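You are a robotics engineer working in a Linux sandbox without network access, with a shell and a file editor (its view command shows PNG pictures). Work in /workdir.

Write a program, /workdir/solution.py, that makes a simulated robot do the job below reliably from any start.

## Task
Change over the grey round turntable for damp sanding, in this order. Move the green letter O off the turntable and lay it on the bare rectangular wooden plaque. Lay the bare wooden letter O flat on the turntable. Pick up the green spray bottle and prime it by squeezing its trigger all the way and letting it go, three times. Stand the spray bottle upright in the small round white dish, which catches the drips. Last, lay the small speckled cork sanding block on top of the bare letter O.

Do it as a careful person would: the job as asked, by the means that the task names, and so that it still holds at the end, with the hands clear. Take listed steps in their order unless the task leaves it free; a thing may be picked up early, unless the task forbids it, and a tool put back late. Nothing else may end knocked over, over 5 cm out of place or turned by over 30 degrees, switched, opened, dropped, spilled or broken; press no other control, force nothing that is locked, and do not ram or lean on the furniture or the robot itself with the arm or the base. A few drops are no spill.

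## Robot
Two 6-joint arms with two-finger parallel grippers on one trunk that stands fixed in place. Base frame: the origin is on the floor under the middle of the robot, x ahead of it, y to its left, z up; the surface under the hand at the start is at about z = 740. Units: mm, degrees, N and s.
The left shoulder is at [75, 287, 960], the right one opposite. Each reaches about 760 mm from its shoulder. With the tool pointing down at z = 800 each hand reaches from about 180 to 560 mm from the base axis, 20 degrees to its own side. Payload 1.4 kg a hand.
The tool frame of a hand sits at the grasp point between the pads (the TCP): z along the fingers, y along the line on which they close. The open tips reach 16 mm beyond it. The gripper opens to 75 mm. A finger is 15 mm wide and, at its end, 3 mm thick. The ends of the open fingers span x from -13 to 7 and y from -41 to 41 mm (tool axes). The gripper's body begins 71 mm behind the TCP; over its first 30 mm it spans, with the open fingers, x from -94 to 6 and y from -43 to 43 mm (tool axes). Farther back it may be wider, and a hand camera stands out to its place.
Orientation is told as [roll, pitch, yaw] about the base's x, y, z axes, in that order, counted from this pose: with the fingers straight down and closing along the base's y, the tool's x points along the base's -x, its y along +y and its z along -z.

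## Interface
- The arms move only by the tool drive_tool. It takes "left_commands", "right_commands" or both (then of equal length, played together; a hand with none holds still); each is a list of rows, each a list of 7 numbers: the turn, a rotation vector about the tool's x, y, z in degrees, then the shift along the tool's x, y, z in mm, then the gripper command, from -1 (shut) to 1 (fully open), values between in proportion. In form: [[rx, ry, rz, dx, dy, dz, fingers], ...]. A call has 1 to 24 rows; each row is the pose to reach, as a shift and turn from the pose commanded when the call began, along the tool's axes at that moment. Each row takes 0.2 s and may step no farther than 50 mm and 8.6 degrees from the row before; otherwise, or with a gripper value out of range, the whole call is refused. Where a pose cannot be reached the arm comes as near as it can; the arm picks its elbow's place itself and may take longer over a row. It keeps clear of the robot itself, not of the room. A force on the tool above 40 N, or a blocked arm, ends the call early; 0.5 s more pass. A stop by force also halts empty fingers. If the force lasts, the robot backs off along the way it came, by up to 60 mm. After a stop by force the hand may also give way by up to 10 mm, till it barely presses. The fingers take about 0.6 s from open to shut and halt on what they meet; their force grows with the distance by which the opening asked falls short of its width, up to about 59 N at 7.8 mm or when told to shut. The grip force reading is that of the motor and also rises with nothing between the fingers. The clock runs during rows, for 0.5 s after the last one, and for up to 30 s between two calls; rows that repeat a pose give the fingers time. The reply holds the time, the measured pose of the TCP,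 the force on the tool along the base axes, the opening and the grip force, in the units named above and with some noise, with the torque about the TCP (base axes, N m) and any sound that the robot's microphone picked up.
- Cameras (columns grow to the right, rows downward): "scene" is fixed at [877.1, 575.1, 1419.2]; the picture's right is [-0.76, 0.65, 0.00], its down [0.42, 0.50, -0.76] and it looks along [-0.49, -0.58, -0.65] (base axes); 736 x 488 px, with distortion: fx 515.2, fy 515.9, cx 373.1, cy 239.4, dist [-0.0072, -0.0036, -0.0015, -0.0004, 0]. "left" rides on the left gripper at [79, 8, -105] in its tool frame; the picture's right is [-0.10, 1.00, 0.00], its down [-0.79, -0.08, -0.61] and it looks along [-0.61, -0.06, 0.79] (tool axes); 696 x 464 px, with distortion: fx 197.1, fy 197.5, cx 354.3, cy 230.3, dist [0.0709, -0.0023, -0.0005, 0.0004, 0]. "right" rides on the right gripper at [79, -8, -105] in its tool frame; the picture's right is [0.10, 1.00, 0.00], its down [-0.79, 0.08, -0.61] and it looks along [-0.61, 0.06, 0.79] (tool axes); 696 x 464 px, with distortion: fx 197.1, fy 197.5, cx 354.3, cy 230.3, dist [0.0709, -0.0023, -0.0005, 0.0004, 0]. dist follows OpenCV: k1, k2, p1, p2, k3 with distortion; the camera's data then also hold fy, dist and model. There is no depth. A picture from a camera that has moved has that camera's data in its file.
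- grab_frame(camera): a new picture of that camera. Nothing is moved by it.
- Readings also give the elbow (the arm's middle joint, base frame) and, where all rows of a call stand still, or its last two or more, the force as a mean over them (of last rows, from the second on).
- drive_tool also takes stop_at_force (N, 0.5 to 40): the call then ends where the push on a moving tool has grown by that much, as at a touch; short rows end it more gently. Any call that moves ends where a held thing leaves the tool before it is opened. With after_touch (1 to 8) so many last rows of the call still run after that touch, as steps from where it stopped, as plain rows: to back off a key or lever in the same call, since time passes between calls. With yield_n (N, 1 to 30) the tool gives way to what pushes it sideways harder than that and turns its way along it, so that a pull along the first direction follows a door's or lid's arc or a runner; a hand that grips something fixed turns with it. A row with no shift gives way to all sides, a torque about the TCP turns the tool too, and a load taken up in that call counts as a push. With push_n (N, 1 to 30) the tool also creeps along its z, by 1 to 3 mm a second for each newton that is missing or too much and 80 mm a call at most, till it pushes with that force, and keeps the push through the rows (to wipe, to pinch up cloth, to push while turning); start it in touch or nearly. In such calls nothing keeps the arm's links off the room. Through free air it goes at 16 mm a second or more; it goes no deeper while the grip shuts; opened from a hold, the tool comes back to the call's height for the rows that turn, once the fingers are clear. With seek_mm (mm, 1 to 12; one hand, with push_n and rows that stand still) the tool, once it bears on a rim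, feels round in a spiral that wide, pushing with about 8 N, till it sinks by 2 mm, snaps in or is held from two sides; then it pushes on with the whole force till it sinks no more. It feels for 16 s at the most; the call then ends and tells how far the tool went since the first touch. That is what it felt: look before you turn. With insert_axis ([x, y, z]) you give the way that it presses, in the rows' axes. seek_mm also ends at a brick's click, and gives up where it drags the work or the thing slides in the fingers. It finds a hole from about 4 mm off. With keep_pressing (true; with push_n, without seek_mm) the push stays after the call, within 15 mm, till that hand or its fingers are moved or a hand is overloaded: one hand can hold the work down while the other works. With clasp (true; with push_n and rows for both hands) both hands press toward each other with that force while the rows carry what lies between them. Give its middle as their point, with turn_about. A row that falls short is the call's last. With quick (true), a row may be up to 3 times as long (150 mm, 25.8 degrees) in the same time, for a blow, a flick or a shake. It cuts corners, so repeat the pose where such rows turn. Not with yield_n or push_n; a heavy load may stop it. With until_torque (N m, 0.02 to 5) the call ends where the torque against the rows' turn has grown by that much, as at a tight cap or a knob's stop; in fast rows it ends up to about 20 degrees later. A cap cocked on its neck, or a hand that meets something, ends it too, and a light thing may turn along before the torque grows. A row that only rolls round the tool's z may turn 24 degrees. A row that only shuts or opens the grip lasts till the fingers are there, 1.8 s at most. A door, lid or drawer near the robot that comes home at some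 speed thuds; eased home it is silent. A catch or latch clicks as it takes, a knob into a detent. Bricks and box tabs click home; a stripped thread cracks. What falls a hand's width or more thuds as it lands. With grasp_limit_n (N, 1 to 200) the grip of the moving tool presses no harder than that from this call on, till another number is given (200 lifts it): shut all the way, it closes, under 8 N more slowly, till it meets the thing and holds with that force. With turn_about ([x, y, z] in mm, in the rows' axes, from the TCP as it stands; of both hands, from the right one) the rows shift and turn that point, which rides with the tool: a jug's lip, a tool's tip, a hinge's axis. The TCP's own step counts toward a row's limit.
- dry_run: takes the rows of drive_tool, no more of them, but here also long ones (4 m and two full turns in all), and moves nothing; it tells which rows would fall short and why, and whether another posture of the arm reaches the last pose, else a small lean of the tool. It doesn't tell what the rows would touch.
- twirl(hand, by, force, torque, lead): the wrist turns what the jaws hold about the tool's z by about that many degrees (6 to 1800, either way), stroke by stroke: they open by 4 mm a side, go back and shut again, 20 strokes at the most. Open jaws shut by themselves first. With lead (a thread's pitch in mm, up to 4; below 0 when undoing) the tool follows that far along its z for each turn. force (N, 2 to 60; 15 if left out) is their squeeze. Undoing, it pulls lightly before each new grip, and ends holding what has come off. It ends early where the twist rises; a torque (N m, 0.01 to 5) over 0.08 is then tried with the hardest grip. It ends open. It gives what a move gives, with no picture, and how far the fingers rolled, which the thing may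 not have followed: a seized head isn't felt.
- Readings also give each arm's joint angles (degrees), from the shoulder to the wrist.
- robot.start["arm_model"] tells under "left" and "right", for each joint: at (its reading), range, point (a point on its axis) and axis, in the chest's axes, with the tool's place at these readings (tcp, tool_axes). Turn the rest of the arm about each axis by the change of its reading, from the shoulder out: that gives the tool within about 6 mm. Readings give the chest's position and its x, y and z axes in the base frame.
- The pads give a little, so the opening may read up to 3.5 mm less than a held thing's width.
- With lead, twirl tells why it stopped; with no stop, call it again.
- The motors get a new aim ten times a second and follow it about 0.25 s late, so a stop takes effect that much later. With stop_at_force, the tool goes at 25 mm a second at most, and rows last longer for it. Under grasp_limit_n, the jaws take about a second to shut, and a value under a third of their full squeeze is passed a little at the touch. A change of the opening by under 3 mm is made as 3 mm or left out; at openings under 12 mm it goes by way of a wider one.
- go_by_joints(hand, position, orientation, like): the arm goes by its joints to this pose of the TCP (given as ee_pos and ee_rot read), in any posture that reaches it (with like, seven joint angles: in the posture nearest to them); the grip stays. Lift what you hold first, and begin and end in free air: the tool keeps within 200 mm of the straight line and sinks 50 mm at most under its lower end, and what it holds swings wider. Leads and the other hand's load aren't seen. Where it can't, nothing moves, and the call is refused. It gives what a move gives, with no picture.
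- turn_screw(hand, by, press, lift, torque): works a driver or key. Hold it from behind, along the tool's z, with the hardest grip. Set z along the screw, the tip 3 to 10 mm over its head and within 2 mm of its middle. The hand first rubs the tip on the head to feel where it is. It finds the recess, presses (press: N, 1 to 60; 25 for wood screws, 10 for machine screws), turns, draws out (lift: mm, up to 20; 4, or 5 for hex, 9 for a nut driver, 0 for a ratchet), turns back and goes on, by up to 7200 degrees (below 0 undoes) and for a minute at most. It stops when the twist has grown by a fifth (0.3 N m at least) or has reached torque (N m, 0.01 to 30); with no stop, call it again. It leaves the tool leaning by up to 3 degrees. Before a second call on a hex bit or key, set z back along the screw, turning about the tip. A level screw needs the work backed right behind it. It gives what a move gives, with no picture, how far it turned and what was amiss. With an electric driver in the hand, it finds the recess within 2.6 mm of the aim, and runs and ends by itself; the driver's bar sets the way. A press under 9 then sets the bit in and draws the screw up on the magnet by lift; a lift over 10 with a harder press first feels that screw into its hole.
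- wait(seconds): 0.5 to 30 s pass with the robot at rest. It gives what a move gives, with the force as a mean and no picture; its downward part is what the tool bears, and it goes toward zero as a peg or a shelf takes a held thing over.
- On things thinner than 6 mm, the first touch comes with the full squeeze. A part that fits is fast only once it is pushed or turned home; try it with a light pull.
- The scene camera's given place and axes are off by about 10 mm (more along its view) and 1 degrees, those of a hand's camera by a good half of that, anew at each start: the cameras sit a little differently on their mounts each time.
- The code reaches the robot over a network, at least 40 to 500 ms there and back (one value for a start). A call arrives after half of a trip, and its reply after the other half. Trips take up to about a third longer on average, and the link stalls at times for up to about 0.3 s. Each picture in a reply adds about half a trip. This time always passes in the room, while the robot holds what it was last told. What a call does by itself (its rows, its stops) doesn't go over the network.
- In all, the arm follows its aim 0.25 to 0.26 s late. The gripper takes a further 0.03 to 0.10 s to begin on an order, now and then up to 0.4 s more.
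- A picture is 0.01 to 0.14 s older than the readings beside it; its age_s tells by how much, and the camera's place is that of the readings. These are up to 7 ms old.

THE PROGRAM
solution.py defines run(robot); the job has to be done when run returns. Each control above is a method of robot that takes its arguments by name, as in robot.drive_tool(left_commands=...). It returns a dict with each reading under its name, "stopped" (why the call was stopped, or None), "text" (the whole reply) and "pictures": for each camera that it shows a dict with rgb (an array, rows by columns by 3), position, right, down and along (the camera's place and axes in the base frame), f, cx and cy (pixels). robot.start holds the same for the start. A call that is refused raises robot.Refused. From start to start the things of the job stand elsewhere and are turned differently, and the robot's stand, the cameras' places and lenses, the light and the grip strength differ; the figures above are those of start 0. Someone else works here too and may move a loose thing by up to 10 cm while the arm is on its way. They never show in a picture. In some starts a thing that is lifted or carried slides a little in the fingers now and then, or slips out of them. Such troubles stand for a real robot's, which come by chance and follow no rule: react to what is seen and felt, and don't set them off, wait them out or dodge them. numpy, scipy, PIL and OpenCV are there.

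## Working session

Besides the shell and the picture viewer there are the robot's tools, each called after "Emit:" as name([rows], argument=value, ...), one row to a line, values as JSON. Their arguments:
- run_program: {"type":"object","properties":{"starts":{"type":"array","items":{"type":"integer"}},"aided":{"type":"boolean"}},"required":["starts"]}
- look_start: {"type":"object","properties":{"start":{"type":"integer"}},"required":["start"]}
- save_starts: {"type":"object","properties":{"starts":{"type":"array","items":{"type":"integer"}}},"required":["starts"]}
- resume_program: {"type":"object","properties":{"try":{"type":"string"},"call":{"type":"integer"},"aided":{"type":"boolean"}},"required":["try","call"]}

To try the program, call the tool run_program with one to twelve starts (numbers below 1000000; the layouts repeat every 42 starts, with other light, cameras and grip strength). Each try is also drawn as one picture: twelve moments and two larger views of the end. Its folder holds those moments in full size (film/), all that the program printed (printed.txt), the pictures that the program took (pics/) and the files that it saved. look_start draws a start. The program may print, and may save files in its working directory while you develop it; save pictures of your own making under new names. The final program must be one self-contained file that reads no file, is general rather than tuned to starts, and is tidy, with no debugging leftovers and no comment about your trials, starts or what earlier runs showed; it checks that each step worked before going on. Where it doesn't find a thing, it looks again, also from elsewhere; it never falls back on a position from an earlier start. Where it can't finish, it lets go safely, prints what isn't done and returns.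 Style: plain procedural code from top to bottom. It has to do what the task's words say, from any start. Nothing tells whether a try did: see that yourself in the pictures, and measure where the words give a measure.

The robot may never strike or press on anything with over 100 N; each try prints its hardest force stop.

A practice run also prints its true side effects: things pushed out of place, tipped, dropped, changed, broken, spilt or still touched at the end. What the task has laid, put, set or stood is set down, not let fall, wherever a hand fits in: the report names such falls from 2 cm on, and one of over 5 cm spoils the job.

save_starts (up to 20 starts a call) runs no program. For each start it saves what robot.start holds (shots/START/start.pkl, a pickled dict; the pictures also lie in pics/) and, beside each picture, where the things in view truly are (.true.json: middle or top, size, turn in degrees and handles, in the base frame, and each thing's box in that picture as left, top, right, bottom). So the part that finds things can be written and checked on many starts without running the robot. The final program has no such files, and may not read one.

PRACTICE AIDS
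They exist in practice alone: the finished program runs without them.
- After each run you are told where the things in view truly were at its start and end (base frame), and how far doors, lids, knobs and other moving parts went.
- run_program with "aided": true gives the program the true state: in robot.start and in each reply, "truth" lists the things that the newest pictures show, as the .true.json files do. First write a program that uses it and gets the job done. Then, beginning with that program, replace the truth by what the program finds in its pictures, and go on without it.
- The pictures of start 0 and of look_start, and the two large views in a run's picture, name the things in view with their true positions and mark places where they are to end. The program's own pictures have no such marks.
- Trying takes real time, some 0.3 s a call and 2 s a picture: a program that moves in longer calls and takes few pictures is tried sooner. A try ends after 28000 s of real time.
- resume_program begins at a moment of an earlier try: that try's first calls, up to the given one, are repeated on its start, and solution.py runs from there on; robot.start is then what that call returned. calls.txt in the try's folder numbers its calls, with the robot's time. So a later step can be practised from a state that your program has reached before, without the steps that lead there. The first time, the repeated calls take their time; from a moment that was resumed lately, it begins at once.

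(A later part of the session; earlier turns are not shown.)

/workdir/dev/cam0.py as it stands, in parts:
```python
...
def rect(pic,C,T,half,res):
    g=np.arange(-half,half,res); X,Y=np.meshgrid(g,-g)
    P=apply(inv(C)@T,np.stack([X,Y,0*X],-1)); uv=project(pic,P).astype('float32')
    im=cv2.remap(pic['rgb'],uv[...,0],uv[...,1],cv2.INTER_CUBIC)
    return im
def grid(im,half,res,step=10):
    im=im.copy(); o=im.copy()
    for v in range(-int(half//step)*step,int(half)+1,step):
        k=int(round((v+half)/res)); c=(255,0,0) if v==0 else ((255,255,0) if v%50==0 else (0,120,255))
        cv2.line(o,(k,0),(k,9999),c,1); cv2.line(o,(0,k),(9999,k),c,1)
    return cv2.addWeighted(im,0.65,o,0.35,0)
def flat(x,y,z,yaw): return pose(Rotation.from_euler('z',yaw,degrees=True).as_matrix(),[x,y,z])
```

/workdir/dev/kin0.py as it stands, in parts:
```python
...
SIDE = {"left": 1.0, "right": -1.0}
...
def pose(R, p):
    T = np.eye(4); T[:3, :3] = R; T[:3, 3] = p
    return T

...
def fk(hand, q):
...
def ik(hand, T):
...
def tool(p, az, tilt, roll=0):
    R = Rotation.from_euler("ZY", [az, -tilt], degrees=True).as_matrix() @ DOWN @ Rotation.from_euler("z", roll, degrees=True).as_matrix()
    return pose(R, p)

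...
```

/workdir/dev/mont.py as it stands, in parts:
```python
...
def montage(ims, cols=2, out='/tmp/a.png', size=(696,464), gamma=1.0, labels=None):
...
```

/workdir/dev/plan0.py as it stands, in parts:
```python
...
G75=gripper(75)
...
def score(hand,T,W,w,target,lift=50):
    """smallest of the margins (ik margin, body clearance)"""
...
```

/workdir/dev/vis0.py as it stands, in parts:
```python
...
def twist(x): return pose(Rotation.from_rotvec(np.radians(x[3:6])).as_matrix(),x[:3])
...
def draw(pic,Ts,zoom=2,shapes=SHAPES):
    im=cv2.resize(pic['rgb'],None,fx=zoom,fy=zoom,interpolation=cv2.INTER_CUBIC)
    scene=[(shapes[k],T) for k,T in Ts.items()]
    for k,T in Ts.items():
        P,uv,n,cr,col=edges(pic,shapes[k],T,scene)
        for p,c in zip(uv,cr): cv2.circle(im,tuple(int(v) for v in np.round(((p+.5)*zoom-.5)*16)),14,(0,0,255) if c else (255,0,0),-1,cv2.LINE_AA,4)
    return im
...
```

```bash
cd /workdir && cat > /tmp/t.py <<'EOF'
import sys; sys.path.insert(0,'dev'); sys.path.insert(0,'.')
from plan0 import *
from scipy.optimize import least_squares
np.set_printoptions(precision=1,suppress=True,linewidth=220)
R=pickle.load(open('dev/errdata.pkl','rb'))
def untw(T): return np.concatenate([T[...,:3,3],np.degrees(Rotation.from_matrix(T[...,:3,:3]).as_rotvec())],-1)
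for i in R:
  for hand in SIDE:
    O=[o for o in R[i] if o['hand']==hand and o['sc']>0.22]
    q=np.array([ik(hand,o['T'])[0][0] for o in O]); M=np.array([o['M'] for o in O]); C=np.array([o['C']@twist(o['x']) for o in O])
    def base(x):
        T=fk(hand,q+x[:6])[0]; T[:,:3,3]+=x[6:9]; return T
    def base6(x):
        B=flat(60,300*SIDE[hand],900,0)
        return B@twist(x[6:12]*[1,1,1,.1,.1,0])@inv(B)@fk(hand,q+x[:6])[0]
    def links(x):
        T,J=fk(hand,q+x[:6]); d=np.diff(J,axis=1); d/=np.linalg.norm(d,axis=2,keepdims=True)
        T[:,:3,3]+=(d*x[6:9,None]).sum(1); return T
    models={'base':base,'base6':base6,'links':links}
    for name,f in models.items():
        def res(x):
            r=untw(inv(f(x[6:])@M@twist(x[:6]))@C)*[1,1,1,4,4,4]
            return np.r_[r.ravel(),x[:3]/4,x[3:6]/.5,x[6:12]/5,x[12:]/30]
        s=least_squares(res,np.zeros(18),loss='soft_l1',f_scale=3)
        r=res(s.x)[:len(O)*6].reshape(-1,6)/[1,1,1,4,4,4]
        print(i,hand,len(O),name,s.x[:6],s.x[6:12],s.x[12:],'rms',np.sqrt((r**2).mean(0)))
EOF
python3 /tmp/t.py
```

```text
0 left 19 base [-1.2  1.3 -8.7 -0.1 -0.  -0. ] [ 0.1  0.1 -0.3 -7.9 -0.2  3.5] [-31.6   4.7  -0.2   0.    0.    0. ] rms [3.4 1.2 2.  0.2 0.4 0.3]
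0 left 19 base6 [-1.1  1.3 -8.6 -0.1 -0.1 -0.1] [ 0.1  0.2 -0.2 -7.8 -0.2  3.6] [-30.5   4.8  -0.6  -0.4  -3.1   0. ] rms [3.4 1.2 1.9 0.2 0.4 0.3]
0 left 19 links [ -2.1  13.7 -26.8  -0.2  -0.3  -0.4] [ 2.2 -0.8  0.3 -7.9  1.3  5.1] [ -4.6 -20.1  10.8   0.    0.    0. ] rms [4.7 6.5 5.1 0.5 0.6 0.5]
0 right 20 base [-4.8  4.9  1.7 -0.7 -0.4 -0.1] [-0.2  0.3 -0.9  0.2 -0.5 -0.6] [-4.1  0.4 -1.4  0.   0.   0. ] rms [0.9 0.6 0.6 0.1 0.1 0.1]
0 right 20 base6 [-4.9  4.8  1.8 -0.7 -0.4 -0.1] [-0.2  0.3 -0.8  0.2 -0.7 -0.5] [-3.6 -1.2 -1.2 -2.6 -1.3  0. ] rms [0.8 0.6 0.4 0.1 0.1 0.1]
0 right 20 links [-4.5  6.5 -0.6 -0.7 -0.4 -0.1] [ 0.1  0.1 -0.7  0.1 -0.3 -0.4] [-0.4 -2.9  2.5  0.   0.   0. ] rms [1.  1.1 1.1 0.1 0.2 0.1]
1 left 19 base [ 2.5 -3.7  4.2 -0.8  0.5  0.2] [-0.4  0.6 -0.2 -0.6 -1.1  1.7] [-5.3  1.5 -1.6  0.   0.   0. ] rms [1.1 1.4 0.9 0.3 0.3 0.2]
1 left 19 base6 [ 2.5 -3.4  4.1 -0.7  0.4  0.1] [-0.4  1.4 -0.3 -0.2 -1.8  2. ] [  0.    3.4  -4.1   1.  -14.2   0. ] rms [1.1 1.  1.  0.2 0.2 0.2]
1 left 19 links [ 2.4 -2.4  1.8 -0.7  0.4  0.2] [-0.1  0.4  0.2 -0.8 -1.   1.9] [ 0.4 -4.2  2.2  0.   0.   0. ] rms [1.2 1.7 1.3 0.3 0.3 0.2]
1 right 20 base [ 4.9  1.8 -7.9 -0.3  0.1 -0.1] [ 0.3  0.1 -0.3 -0.9  1.4 -0.8] [-7.   2.2 -0.3  0.   0.   0. ] rms [1.6 1.2 0.7 0.2 0.2 0.2]
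1 right 20 base6 [ 4.7  1.8 -7.9 -0.2  0.2 -0. ] [ 0.4  0.2  0.1 -1.   1.  -0.5] [-3.8 -0.5 -0.2 -4.2 -7.2  0. ] rms [1.1 1.  0.7 0.1 0.2 0.2]
1 right 20 links [  5.2   3.4 -10.8  -0.3   0.2  -0.1] [ 1.1 -0.2  0.5 -1.5  1.8 -0.2] [ 3.  -4.4  3.   0.   0.   0. ] rms [1.4 2.1 1.4 0.3 0.3 0.3]
8 left 20 base [-2.1 -0.3 -3.8 -0.5 -0.2 -0. ] [-0.3 -0.2  1.4  0.  -0.5 -1.3] [ 5.7 -1.   2.4  0.   0.   0. ] rms [1.1 1.2 1.1 0.2 0.2 0.1]
8 left 20 base6 [-2.1 -0.4 -3.7 -0.5 -0.2 -0.1] [-0.2 -0.1  1.7 -0.  -0.6 -1.2] [ 7.5 -0.7  2.4 -0.1 -4.6  0. ] rms [1.2 1.1 1.  0.2 0.2 0.1]
8 left 20 links [-1.8 -3.1 -0.1 -0.5 -0.2 -0.1] [-0.6 -0.2  1.3  0.2 -0.6 -1.5] [-0.7  6.  -5.7  0.   0.   0. ] rms [1.1 1.2 1.4 0.2 0.2 0.1]
8 right 20 base [ 1.  -3.8 -2.1 -0.1  0.2  0.2] [ 0.3  0.1 -0.4  4.   0.3  1.2] [14.4 -1.7 -4.4  0.   0.   0. ] rms [1.2 0.8 0.8 0.2 0.2 0.2]
8 right 20 base6 [ 0.9 -3.8 -2.  -0.1  0.2  0.2] [ 0.3  0.3 -0.6  4.3  0.4  1.2] [14.6 -0.9 -5.3  1.8 -1.1  0. ] rms [1.1 0.8 0.8 0.1 0.2 0.2]
8 right 20 links [ 0.8 -8.1  3.2 -0.1  0.1  0. ] [-1.   0.6  0.3  3.2 -0.3  0.1] [-1.1  8.8 -5.   0.   0.   0. ] rms [1.9 3.2 2.3 0.3 0.3 0.3]
11 left 20 base [ 1.2  3.   0.2 -0.4  0.2  0.1] [ 0.4 -0.   0.6  1.   1.1 -0.7] [ 4.6 -0.2  0.1  0.   0.   0. ] rms [1.5 1.4 0.8 0.3 0.2 0.2]
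11 left 20 base6 [ 1.4  2.6  0.6 -0.4  0.2  0.1] [ 0.5  0.6  0.5  1.4  0.9 -0.4] [  7.7   1.1  -1.5  -0.3 -10.2   0. ] rms [1.3 1.2 0.7 0.2 0.1 0.1]
11 left 20 links [ 1.3  1.6  1.7 -0.4  0.2  0.2] [ 0.1 -0.4  1.2  1.   1.  -1. ] [2.3 5.4 0.7 0.  0.  0. ] rms [1.3 1.2 0.9 0.3 0.2 0.2]
11 right 20 base [ 1.4  1.5 -0.8 -0.3 -0.  -0.1] [-0.2  0.4 -0.1  1.5 -0.5 -2.9] [ 4.6  1.1 -1.2  0.   0.   0. ] rms [1.1 0.9 0.9 0.3 0.2 0.2]
11 right 20 base6 [ 1.3  1.3 -0.4 -0.2  0.1 -0. ] [-0.1  0.9  0.3  1.6 -0.7 -2.7] [  8.6  -0.2  -1.4  -0.2 -11.4   0. ] rms [0.8 0.9 0.8 0.2 0.1 0.1]
11 right 20 links [ 1.5  0.1  1.9 -0.3 -0.  -0.1] [-0.4  0.5  0.   1.4 -0.6 -3.1] [ 0.2  3.5 -1.2  0.   0.   0. ] rms [1.2 0.8 1.2 0.3 0.2 0.2]
```

```bash
cd /workdir && cat > /tmp/t.py <<'EOF'
import sys; sys.path.insert(0,'dev'); sys.path.insert(0,'.')
from plan0 import *; from mont import *
from scipy.optimize import least_squares
np.set_printoptions(precision=2,suppress=True,linewidth=220)
R=pickle.load(open('dev/errdata.pkl','rb'))
def untw(T): return np.concatenate([T[...,:3,3],np.degrees(Rotation.from_matrix(T[...,:3,:3]).as_rotvec())],-1)
ims=[];mounts={}
for i in R:
  things,L=pickle.load(open(f'runs/006_start{i}/log.pkl','rb'))
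  for hand in SIDE:
    O=[o for o in R[i] if o['hand']==hand and o['sc']>0.22]
    q=np.array([ik(hand,o['T'])[0][0] for o in O]); M=np.array([o['M'] for o in O]); C=np.array([o['C']@twist(o['x']) for o in O])
    def base(x):
        T=fk(hand,q+x[:6])[0]; T[:,:3,3]+=x[6:9]; return T
    def res(x):
        r=untw(inv(base(x[6:])@M@twist(x[:6]))@C)*[1,1,1,4,4,4]
        return np.r_[r.ravel(),x[:3]/4,x[3:6]/.5,x[6:12]/np.array([1,1,1,5,3,5]),x[12:]/30]
    s=least_squares(res,np.zeros(15),loss='soft_l1',f_scale=3)
    if i==0 and hand=='left':
        E=C@inv(M@twist(s.x[:6])); T=base(s.x[6:])
        print(np.c_[q,E[:,:3,3]-T[:,:3,3]][np.argsort(q[:,0])].round(1))
    Mm=pose(Rotation.from_matrix(M[:,:3,:3]).mean().as_matrix(),M[:,:3,3].mean(0)); print(hand,Mm[:3].ravel())
    Mt=Mm@twist(s.x[:6])
    P=[l['pic'] for l in L if l['cam']==hand]
    p=dict(P[0]); p['rgb']=np.mean([(x['rgb']/255.)**.6*255 for x in P],0).astype('uint8'); mounts[i,hand]=(Mt,p)
    im=draw(p,{'g':inv(Mt)},3,{'g':G75[:3]})
    ims.append(im[3*185:3*375,3*170:3*540])
montage(ims[:6],2,size=(925,475))
pickle.dump(mounts,open('dev/mounts.pkl','wb'))
EOF
python3 /tmp/t.py
```

```text
[[-12.6  -3.6  97.   84.4  55.8  24.5   0.5   0.    0.6]
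 [ -8.5   4.9  90.4  68.2  48.5 -16.9   2.1  -0.3   0.2]
 [ -6.8 -28.  118.8  49.3  57.5 -72.2  -1.5   1.6  -1. ]
 [ -0.5 -12.7 104.2  52.5  60.4 -46.   -1.4  -0.2  -0.2]
 [  5.4 -19.8 100.3  77.4  80.9 -80.9   3.2  -0.7   0.3]
 [  5.5  14.7  92.1  37.4  48.6  99.4  -0.2  -0.9   1.2]
 [  9.2 -16.8 104.9  77.   81.5 -58.2   3.7   0.6   0.5]
 [ 18.8   7.9  85.4  61.5  89.5 -28.4  -0.3   0.5   1. ]
 [ 18.8  -2.9  90.9  63.1  72.9  51.8   1.1   0.1   1.9]
 [ 24.3  -1.7 110.6  25.5  49.8  63.6  -0.5  -0.7  -0. ]
 [ 28.2  33.2  45.2  84.8  61.7  67.3  -0.7   0.3   3. ]
 [ 30.3 -18.  109.2  63.   71.2 -97.4  -7.    2.8 -14. ]
 [ 36.8  -8.9 124.1  10.2  53.7  83.9   0.3  -0.8   0.1]
 [ 37.9   7.7  86.7  56.5  66.3  50.8   0.9   0.5  -1. ]
 [ 40.9 -18.  102.1  62.9  93.5 -45.3  -1.9  -1.3  -0.1]
 [ 41.8   4.9  86.2  75.5 108.6 -78.5   0.1  -1.4   2.3]
 [ 44.3 -16.2 123.1  25.  120.3 -65.7   0.2   1.4   2.6]
 [ 48.5  19.1  63.2  76.8  77.5  60.1   0.3   0.8  -2.2]
 [ 51.2  -4.4 101.9  60.6 115.  -25.7  -1.9   0.6  -0.1]]
left [  -0.1    -0.79   -0.61   79.11    1.     -0.08   -0.06    7.29    0.     -0.61    0.79 -104.94]
right [   0.1    -0.79   -0.61   79.22    1.      0.08    0.06   -7.84   -0.     -0.61    0.79 -105.06]
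left [  -0.1    -0.79   -0.61   79.69    1.     -0.08   -0.06    8.22    0.     -0.61    0.79 -105.47]
right [   0.1    -0.79   -0.61   79.29    1.      0.08    0.06   -7.66   -0.     -0.61    0.79 -105.18]
left [  -0.1    -0.79   -0.61   79.39    1.     -0.08   -0.06    7.63   -0.     -0.61    0.79 -105.86]
right [   0.1    -0.79   -0.61   79.35    1.      0.08    0.06   -7.75    0.     -0.61    0.79 -105.25]
left [  -0.1    -0.79   -0.61   79.03    1.     -0.08   -0.06    8.01    0.     -0.61    0.79 -104.75]
right [   0.1    -0.79   -0.61   79.09    1.      0.08    0.06   -7.71   -0.     -0.61    0.79 -104.97]
```

View /tmp/a.png

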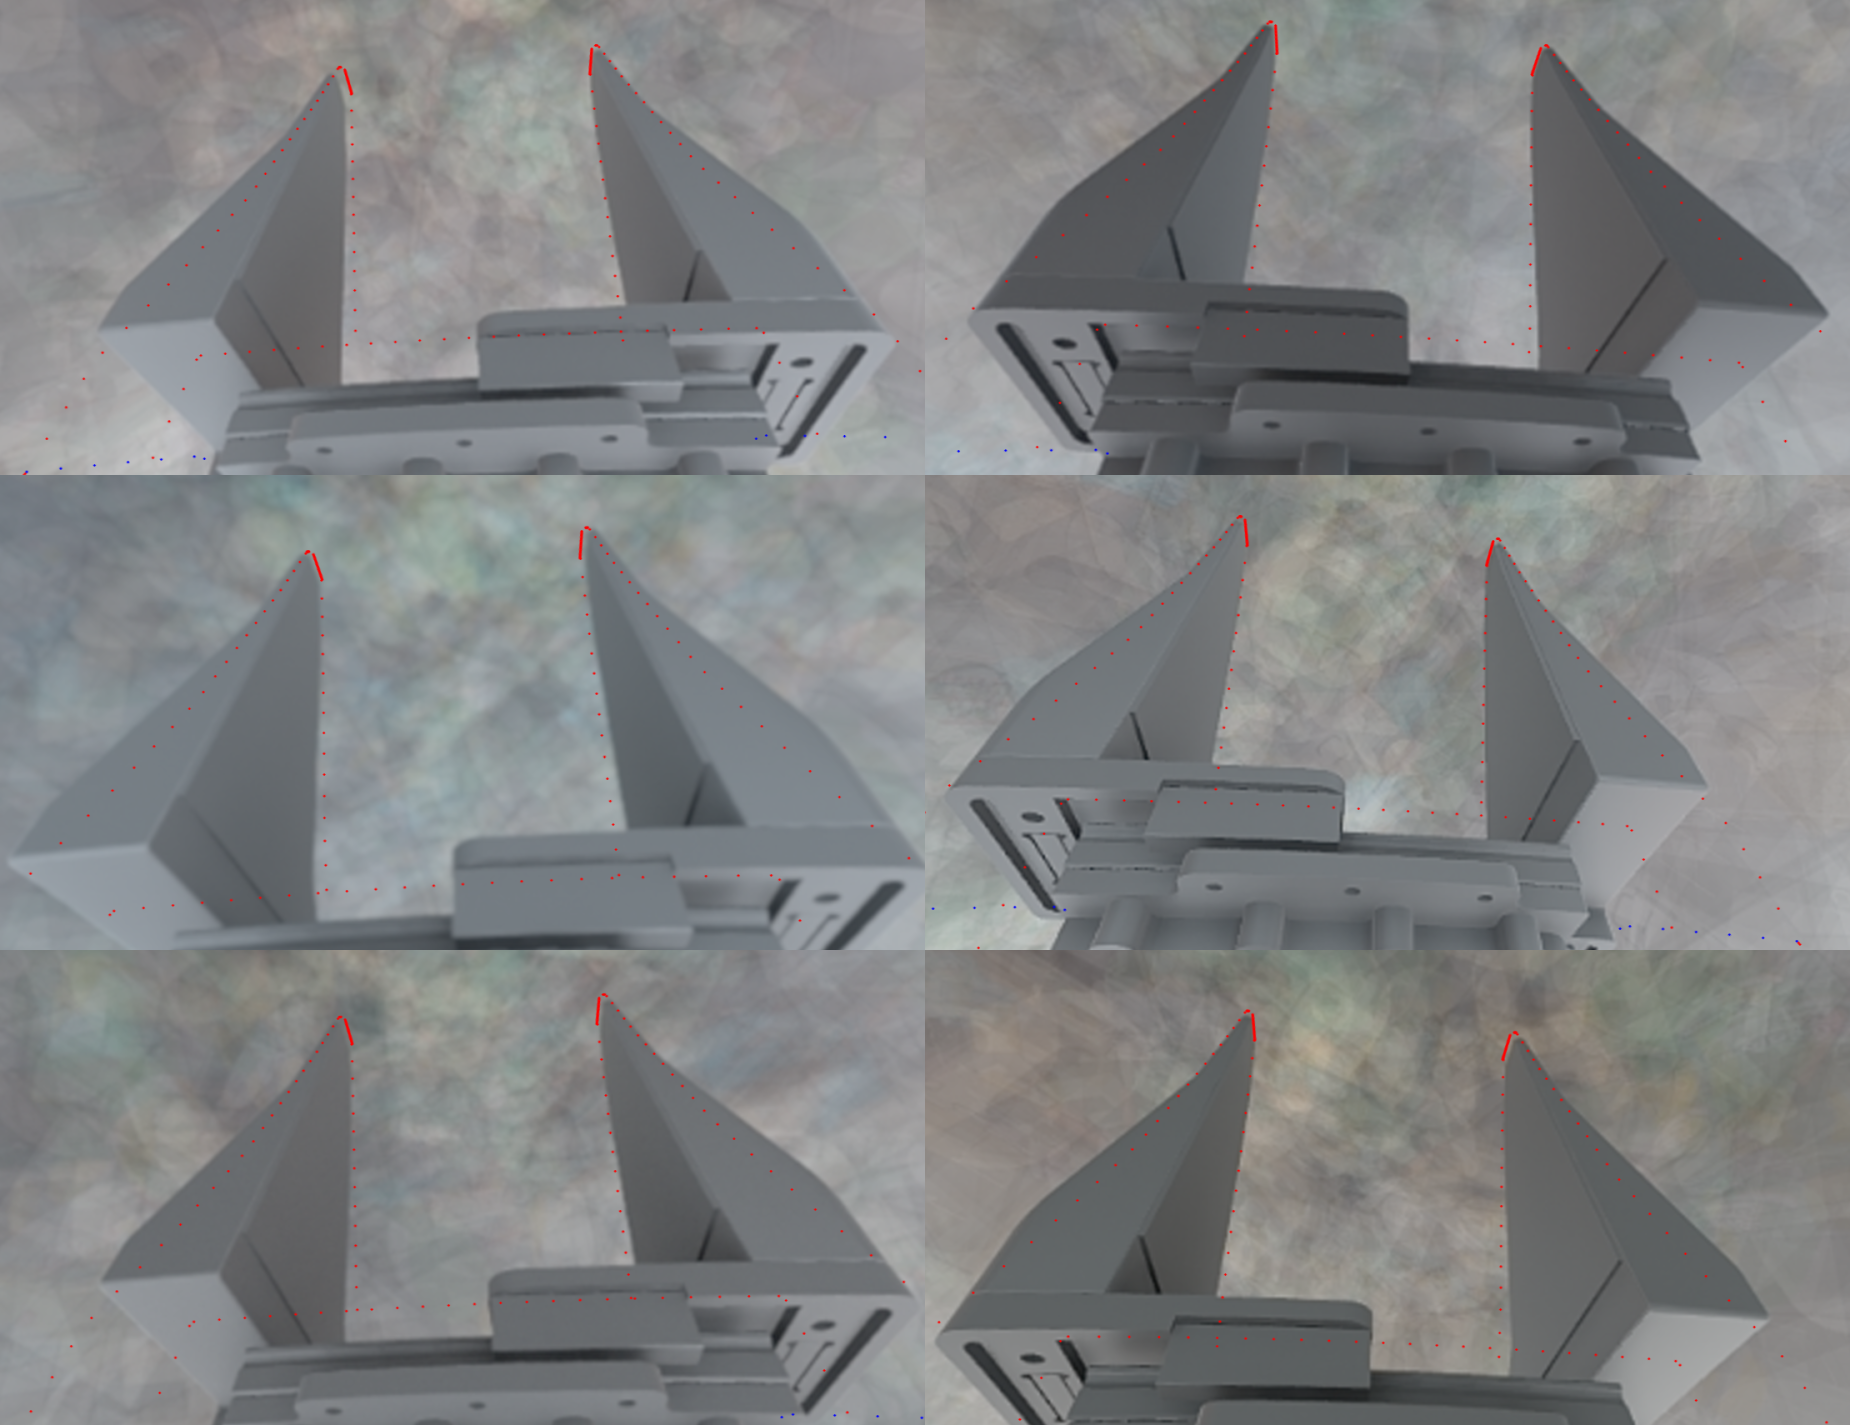

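```bash
cd /workdir && cat > /tmp/t.py <<'EOF'
import sys; sys.path.insert(0,'dev'); sys.path.insert(0,'.')
from plan0 import *; from mont import *
M=pickle.load(open('dev/mounts.pkl','rb'))
ims=[]
for R,o in ((np.array([[0,0,1],[1,0,0],[0,1,0.]]),[6,0,-30]),(np.array([[1,0,0],[0,0,-1],[0,1,0.]]),[-40,37.5,-30]),(np.array([[1,0,0],[0,0,-1],[0,1,0.]]),[-40,-37.5,-30])):
    A=[rect(p,Mt,pose(R,o),70,0.2).astype(float) for (i,h),(Mt,p) in M.items()]
    A=np.mean(A,0); A=np.clip((A-A.min())/(A.max()-A.min())*255,0,255).astype('uint8')
    ims.append(grid(A,70,0.2)[70:630])
montage(ims,3,size=(700,560))
EOF
python3 /tmp/t.py
```

```text
(no output)
```

View /tmp/a.png

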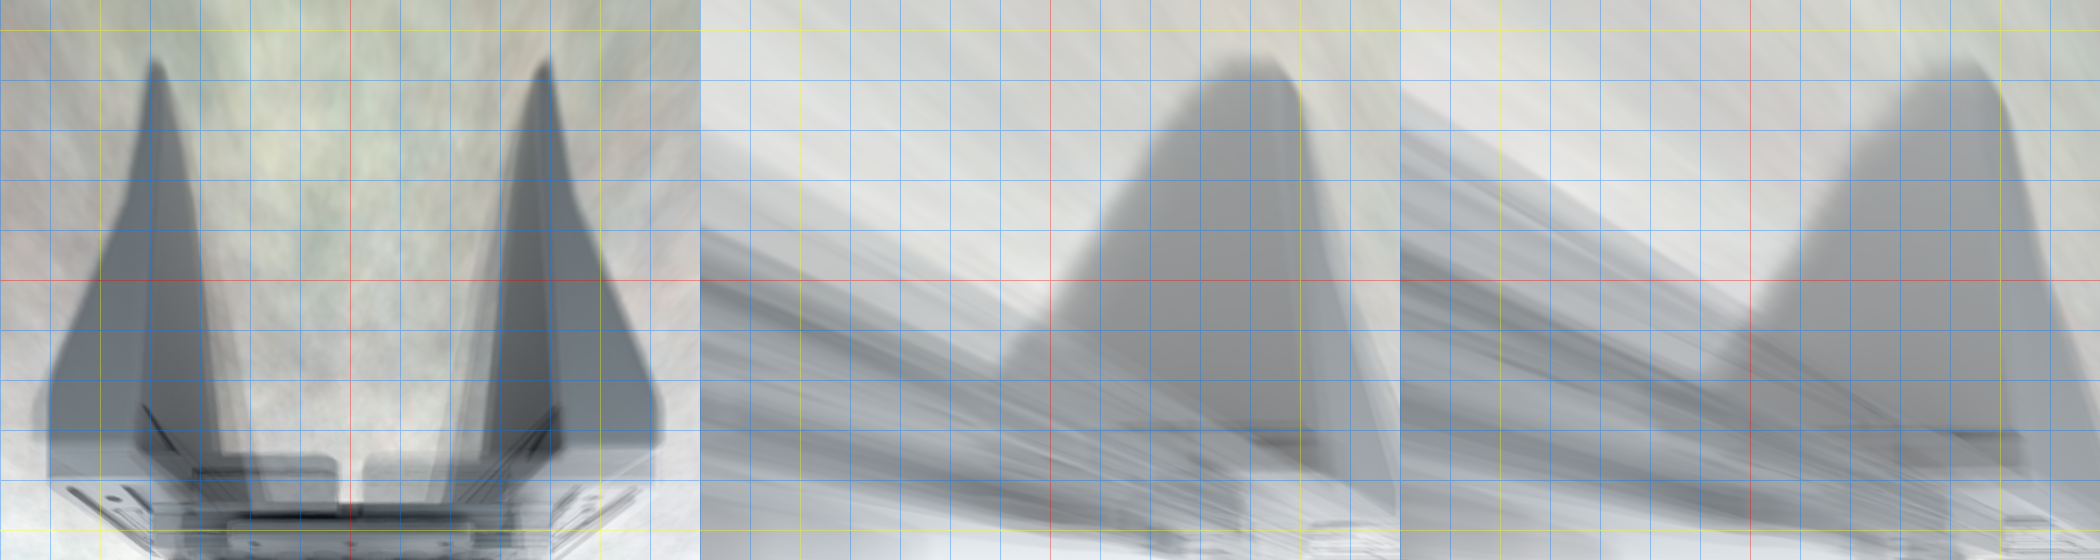

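```bash
cd /workdir && cat > /tmp/t.py <<'EOF'
import sys; sys.path.insert(0,'dev'); sys.path.insert(0,'.')
from plan0 import *
out=pickle.load(open('dev/scenecams.pkl','rb'))
def grasps(mis):
    G=[];I=[]
    for x in (-15,0,15):
        for d in (0,180):
          for m in mis:
            for t in range(-20,91,5):
                G.append(tool([x,0,206],d+m,t)); I.append((x,0,d+m,t))
    return np.array(G),np.array(I)
def best(W,name,G,I,goals,w):
    res=[]
    for hand in SIDE:
        a=score(hand,W[name]@G,W,w,name); sa=np.minimum(a[:,0],a[:,1]); k=np.where(sa>0)[0]
        if not len(k): res.append(f'{hand[0]} nopick'); continue
        W2={n:T for n,T in W.items() if n!=name}
        B=np.array([score(hand,g@G[k],W2,w,name) for g in goals]); sb=np.minimum(B[...,0],B[...,1])
        s=np.minimum(sa[k],sb); gi,j=np.unravel_index(s.argmax(),s.shape)
        res.append(f'{hand[0]} {s.max():4.0f} t{I[k[j],3]:3.0f} (pick{sa.max():3.0f})')
    return ' '.join(f'{r:22s}' for r in res)
for i in range(42):
    if i not in out: continue
    W=dict(out[i][1]); W['beam']=np.eye(4)
    W['green']=W['plaque']@flat(0,0,18,90);W['bare']=W['wheel']@flat(0,0,58,0)
    r=[best(W,'bottle',*grasps(m),[W['dish']@flat(0,0,10,d) for d in range(0,360,20)],75) for m in ([0],[-30,-15,0,15,30])]
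    d=lambda n:int(np.hypot(*(W[n][:2,3]-[60,300])))
    v=W['bottle'][:2,3]-[60,300]; rel=(np.degrees(np.arctan2(W['bottle'][1,0],W['bottle'][0,0])-np.arctan2(v[1],v[0]))+90)%180-90
    print(f'{i:2d}',d('bottle'),f'{rel:4.0f}',d('dish'),' | '.join(r),flush=True)
EOF
time python3 /tmp/t.py
```

```text
 0 504   -6 531 l   68 t 50 (pick 70)  r  -99 t 85 (pick  2)  | l   68 t 50 (pick 70)  r  -99 t 85 (pick 45) 
 1 430  -57 364 l   40 t 50 (pick 40)  r   22 t 85 (pick 28)  | l   52 t 50 (pick 59)  r   24 t 90 (pick 28) 
 2 508   59 689 l   25 t 65 (pick 36)  r -101 t 90 (pick 49)  | l   48 t 75 (pick 60)  r  -99 t 90 (pick 49) 
 3 434   55 631 l   37 t 55 (pick 42)  r  -99 t 85 (pick 67)  | l   48 t 60 (pick 59)  r  -99 t 90 (pick 68) 
 4 444  -17 688 l   36 t 70 (pick 63)  r nopick               | l   42 t 70 (pick 63)  r -134 t 90 (pick 25) 
 5 486   70 644 l   24 t 65 (pick 24)  r  -99 t 90 (pick 47)  | l   44 t 60 (pick 53)  r  -99 t 90 (pick 50) 
 6 359  -53 305 l   44 t 50 (pick 44)  r   33 t 45 (pick 36)  | l   48 t 40 (pick 53)  r   33 t 45 (pick 36) 
 7 394   83 530 l    7 t 35 (pick  9)  r   50 t 65 (pick 67)  | l   45 t 50 (pick 45)  r   52 t 65 (pick 69) 
 8 360  -76 361 l   16 t 45 (pick 16)  r    6 t 90 (pick 38)  | l   48 t 50 (pick 48)  r    8 t 90 (pick 38) 
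 9 514  -43 589 l   50 t 50 (pick 50)  r nopick               | l   66 t 55 (pick 66)  r  -99 t 85 (pick 23) 
10 440   18 575 l   33 t 45 (pick 38)  r    7 t 90 (pick 28)  | l   33 t 45 (pick 38)  r    7 t 90 (pick 28) 
11 427  -73 662 l   18 t 65 (pick 18)  r  -99 t 85 (pick 35)  | l   37 t 65 (pick 50)  r  -99 t 90 (pick 35) 
12 226  -20 450 l   36 t 30 (pick 37)  r nopick               | l   36 t 30 (pick 37)  r nopick              
13 407   10 421 l   38 t 30 (pick 38)  r nopick               | l   38 t 30 (pick 38)  r nopick              
14 479  -49 700 l   28 t 70 (pick 47)  r nopick               | l   42 t 75 (pick 64)  r nopick              
15 522  -49 550 l   44 t 55 (pick 44)  r  -99 t 75 (pick 34)  | l   66 t 55 (pick 66)  r  -99 t 80 (pick 34) 
16 424   12 407 l   60 t 45 (pick 60)  r  -99 t 55 (pick  9)  | l   60 t 45 (pick 60)  r   15 t 90 (pick 45) 
17 408  -32 538 l   57 t 50 (pick 57)  r nopick               | l   57 t 50 (pick 58)  r  -99 t 80 (pick 24) 
18 486  -32 595 l   30 t 45 (pick 36)  r nopick               | l   30 t 45 (pick 36)  r  -99 t 90 (pick 36) 
19 487   84 589 l nopick               r   25 t 85 (pick 37)  | l   30 t 60 (pick 30)  r   25 t 85 (pick 37) 
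20 448  -34 525 l   57 t 50 (pick 57)  r nopick               | l   61 t 50 (pick 62)  r   23 t 90 (pick 23) 
21 378  -36 298 l   47 t 40 (pick 54)  r nopick               | l   47 t 40 (pick 55)  r nopick              
22 395  -18 542 l   55 t 45 (pick 56)  r  -99 t 70 (pick  4)  | l   56 t 45 (pick 57)  r   22 t 85 (pick 27) 
23 394  -89 552 l  -99 t-20 (pick  5)  r  -99 t 75 (pick 36)  | l   39 t 50 (pick 39)  r  -99 t 90 (pick 36) 
24 433    7 533 l   36 t 35 (pick 38)  r    8 t 80 (pick 12)  | l   36 t 35 (pick 38)  r   23 t 90 (pick 30) 
25 381   45 384 l   49 t 50 (pick 49)  r   24 t 85 (pick 50)  | l   55 t 45 (pick 55)  r   26 t 85 (pick 63) 
26 373   74 424 l   18 t 50 (pick 18)  r nopick               | l   31 t 30 (pick 31)  r nopick              
27 535  -47 432 l   33 t 45 (pick 33)  r    4 t 90 (pick  4)  | l   33 t 45 (pick 33)  r   40 t 70 (pick 40) 
29 582  -13 495 l   33 t 45 (pick 33)  r nopick               | l   33 t 45 (pick 33)  r   23 t 90 (pick 23) 
30 496  -37 514 l   35 t 40 (pick 35)  r nopick               | l   35 t 40 (pick 35)  r   24 t 90 (pick 34) 
31 508  -23 512 l   36 t 35 (pick 36)  r nopick               | l   36 t 35 (pick 36)  r   19 t 80 (pick 19) 
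32 234   13 372 l   39 t 30 (pick 39)  r nopick               | l   40 t 35 (pick 40)  r -140 t 90 (pick 20) 
33 224  -47 426 l   33 t 40 (pick 33)  r nopick               | l   34 t 30 (pick 34)  r nopick              
34 436  -16 552 l   35 t 40 (pick 38)  r nopick               | l   35 t 40 (pick 38)  r   10 t 90 (pick 22) 
35 336   20 344 l   38 t 30 (pick 38)  r  -99 t 50 (pick  4)  | l   38 t 30 (pick 38)  r   23 t 65 (pick 30) 
36 750   12 865 l  -99 t 90 (pick 32)  r   49 t 45 (pick 51)  | l  -99 t 85 (pick 37)  r   49 t 45 (pick 51) 
37 581    8 682 l   50 t 70 (pick 75)  r  -99 t 90 (pick 27)  | l   50 t 75 (pick 75)  r  -99 t 90 (pick 63) 
38 426    9 554 l   35 t 40 (pick 38)  r   15 t 70 (pick 15)  | l   35 t 40 (pick 38)  r   25 t 60 (pick 30) 
39 358  -10 361 l   52 t 40 (pick 52)  r nopick               | l   53 t 40 (pick 53)  r  -99 t 90 (pick 11) 
40 212  -15 367 l   32 t 25 (pick 32)  r nopick               | l   36 t 35 (pick 36)  r -186 t 80 (pick  3) 
41 192   59 356 l   20 t 35 (pick 20)  r  -99 t 90 (pick 34)  | l   31 t 45 (pick 31)  r  -99 t 85 (pick 34) 
real	0m35.444s
user	0m32.777s
sys	0m2.749s
```

```bash
cd /workdir; ls; ls dev runs; wc -l dev/*.py; cat dev/kin0.py
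```

```text
dev
pics
runs
shots
solution.py
start0
tab.py
dev:
cam0.py
errdata.pkl
explore1.py
explore2.py
fitlog.py
kin0.py
mont.py
mounts.pkl
plan0.py
scenecams.pkl
vis0.py

runs:
004_start0
005_start0
006_start0
006_start1
006_start11
006_start8
   24 dev/cam0.py
   25 dev/explore1.py
   46 dev/explore2.py
   26 dev/fitlog.py
   60 dev/kin0.py
    9 dev/mont.py
   63 dev/plan0.py
  162 dev/vis0.py
  415 total
import pickle
import numpy as np
from scipy.spatial.transform import Rotation

DOWN = np.diag([-1.0, 1.0, -1.0])
SIDE = {"left": 1.0, "right": -1.0}
LOW = np.array([-148.0, -88, 2, -88, 2, -118]); HIGH = np.array([173.0, 118, 175, 88, 178, 118])
FORE = np.hypot(60, 245); BEND = np.arctan2(60, 245)

def pose(R, p):
    T = np.eye(4); T[:3, :3] = R; T[:3, 3] = p
    return T

def read_pose(r, hand):
    return pose(Rotation.from_euler("xyz", r[hand + "_ee_rot"], degrees=True).as_matrix() @ DOWN, r[hand + "_ee_pos"])

def read_q(r, hand):
    return np.delete(np.array(r[hand + "_joint angles"], float), 2)

def fk(hand, q):
    q = np.radians(np.atleast_2d(q)); s = SIDE[hand]
    a = -s * q[:, 0]; o = np.zeros(len(q))
    r = np.stack([np.cos(a), np.sin(a), o], 1); t = np.stack([-np.sin(a), np.cos(a), o], 1); k = np.array([0, 0, 1.0])
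    d = lambda p: np.sin(p)[:, None] * r + np.cos(p)[:, None] * k
    sh = np.array([60, 300 * s, 960]) + 20 * r
    el = sh + 264 * d(q[:, 1]); wp = el + FORE * d(q[:, 1] + q[:, 2] - BEND)
    p = q[:, 1] + q[:, 2] + q[:, 3]; u = d(p); n = d(p + np.pi / 2)
    w = wp + 74 * u
    z = -s * np.cos(q[:, 4])[:, None] * t + np.sin(q[:, 4])[:, None] * u
    x = np.cos(q[:, 5])[:, None] * n - s * np.sin(q[:, 5])[:, None] * np.cross(z, n)
    T = np.tile(np.eye(4), (len(q), 1, 1))
    T[:, :3, 0] = x; T[:, :3, 1] = np.cross(z, x); T[:, :3, 2] = z; T[:, :3, 3] = w + 166.3 * z + 44 * x
    return T, np.stack([sh, el, wp, w], 1)

def ik(hand, T):
    T = np.asarray(T).reshape(-1, 4, 4); s = SIDE[hand]
    x, z = T[:, :3, 0], T[:, :3, 2]
    w = T[:, :3, 3] - 166.3 * z - 44 * x - np.array([60, 300 * s, 960])
    a = np.arctan2(w[:, 1], w[:, 0]); o = np.zeros(len(a))
    r = np.stack([np.cos(a), np.sin(a), o], 1); t = np.stack([-np.sin(a), np.cos(a), o], 1); k = np.array([0, 0, 1.0])
    q5 = np.arccos(np.clip(-s * (z * t).sum(1), -1, 1))
    p = np.arctan2((z * r).sum(1), z[:, 2]); p = np.where(p < -np.pi / 2, p + 2 * np.pi, p)
    n = np.cos(p)[:, None] * r - np.sin(p)[:, None] * k
    q6 = np.arctan2(-s * (x * np.cross(z, n)).sum(1), (x * n).sum(1))
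    h = np.hypot(w[:, 0], w[:, 1]) - 20 - 74 * np.sin(p); v = w[:, 2] - 74 * np.cos(p)
    L = np.hypot(h, v)
    e = np.arccos(np.clip((L ** 2 - 264 ** 2 - FORE ** 2) / (2 * 264 * FORE), -1, 1))
    q2 = np.arctan2(h, v) - np.arctan2(FORE * np.sin(e), 264 + FORE * np.cos(e)); q3 = e + BEND
    q = np.degrees(np.stack([-s * a, q2, q3, p - q2 - q3, q5, q6], 1))
    margin = np.minimum(np.minimum(q - LOW, HIGH - q).min(1), 264 + FORE - L)
    return q, margin

def tool(p, az, tilt, roll=0):
    R = Rotation.from_euler("ZY", [az, -tilt], degrees=True).as_matrix() @ DOWN @ Rotation.from_euler("z", roll, degrees=True).as_matrix()
    return pose(R, p)

def go(robot, hand, T):
    e = Rotation.from_matrix(T[:3, :3] @ DOWN).as_euler("xyz", degrees=True)
    q = ik(hand, T)[0][0]
    return robot.go_by_joints(hand=hand, position=[float(v) for v in T[:3, 3]], orientation=[float(v) for v in e], like=[float(v) for v in np.insert(q, 2, 0)])
```

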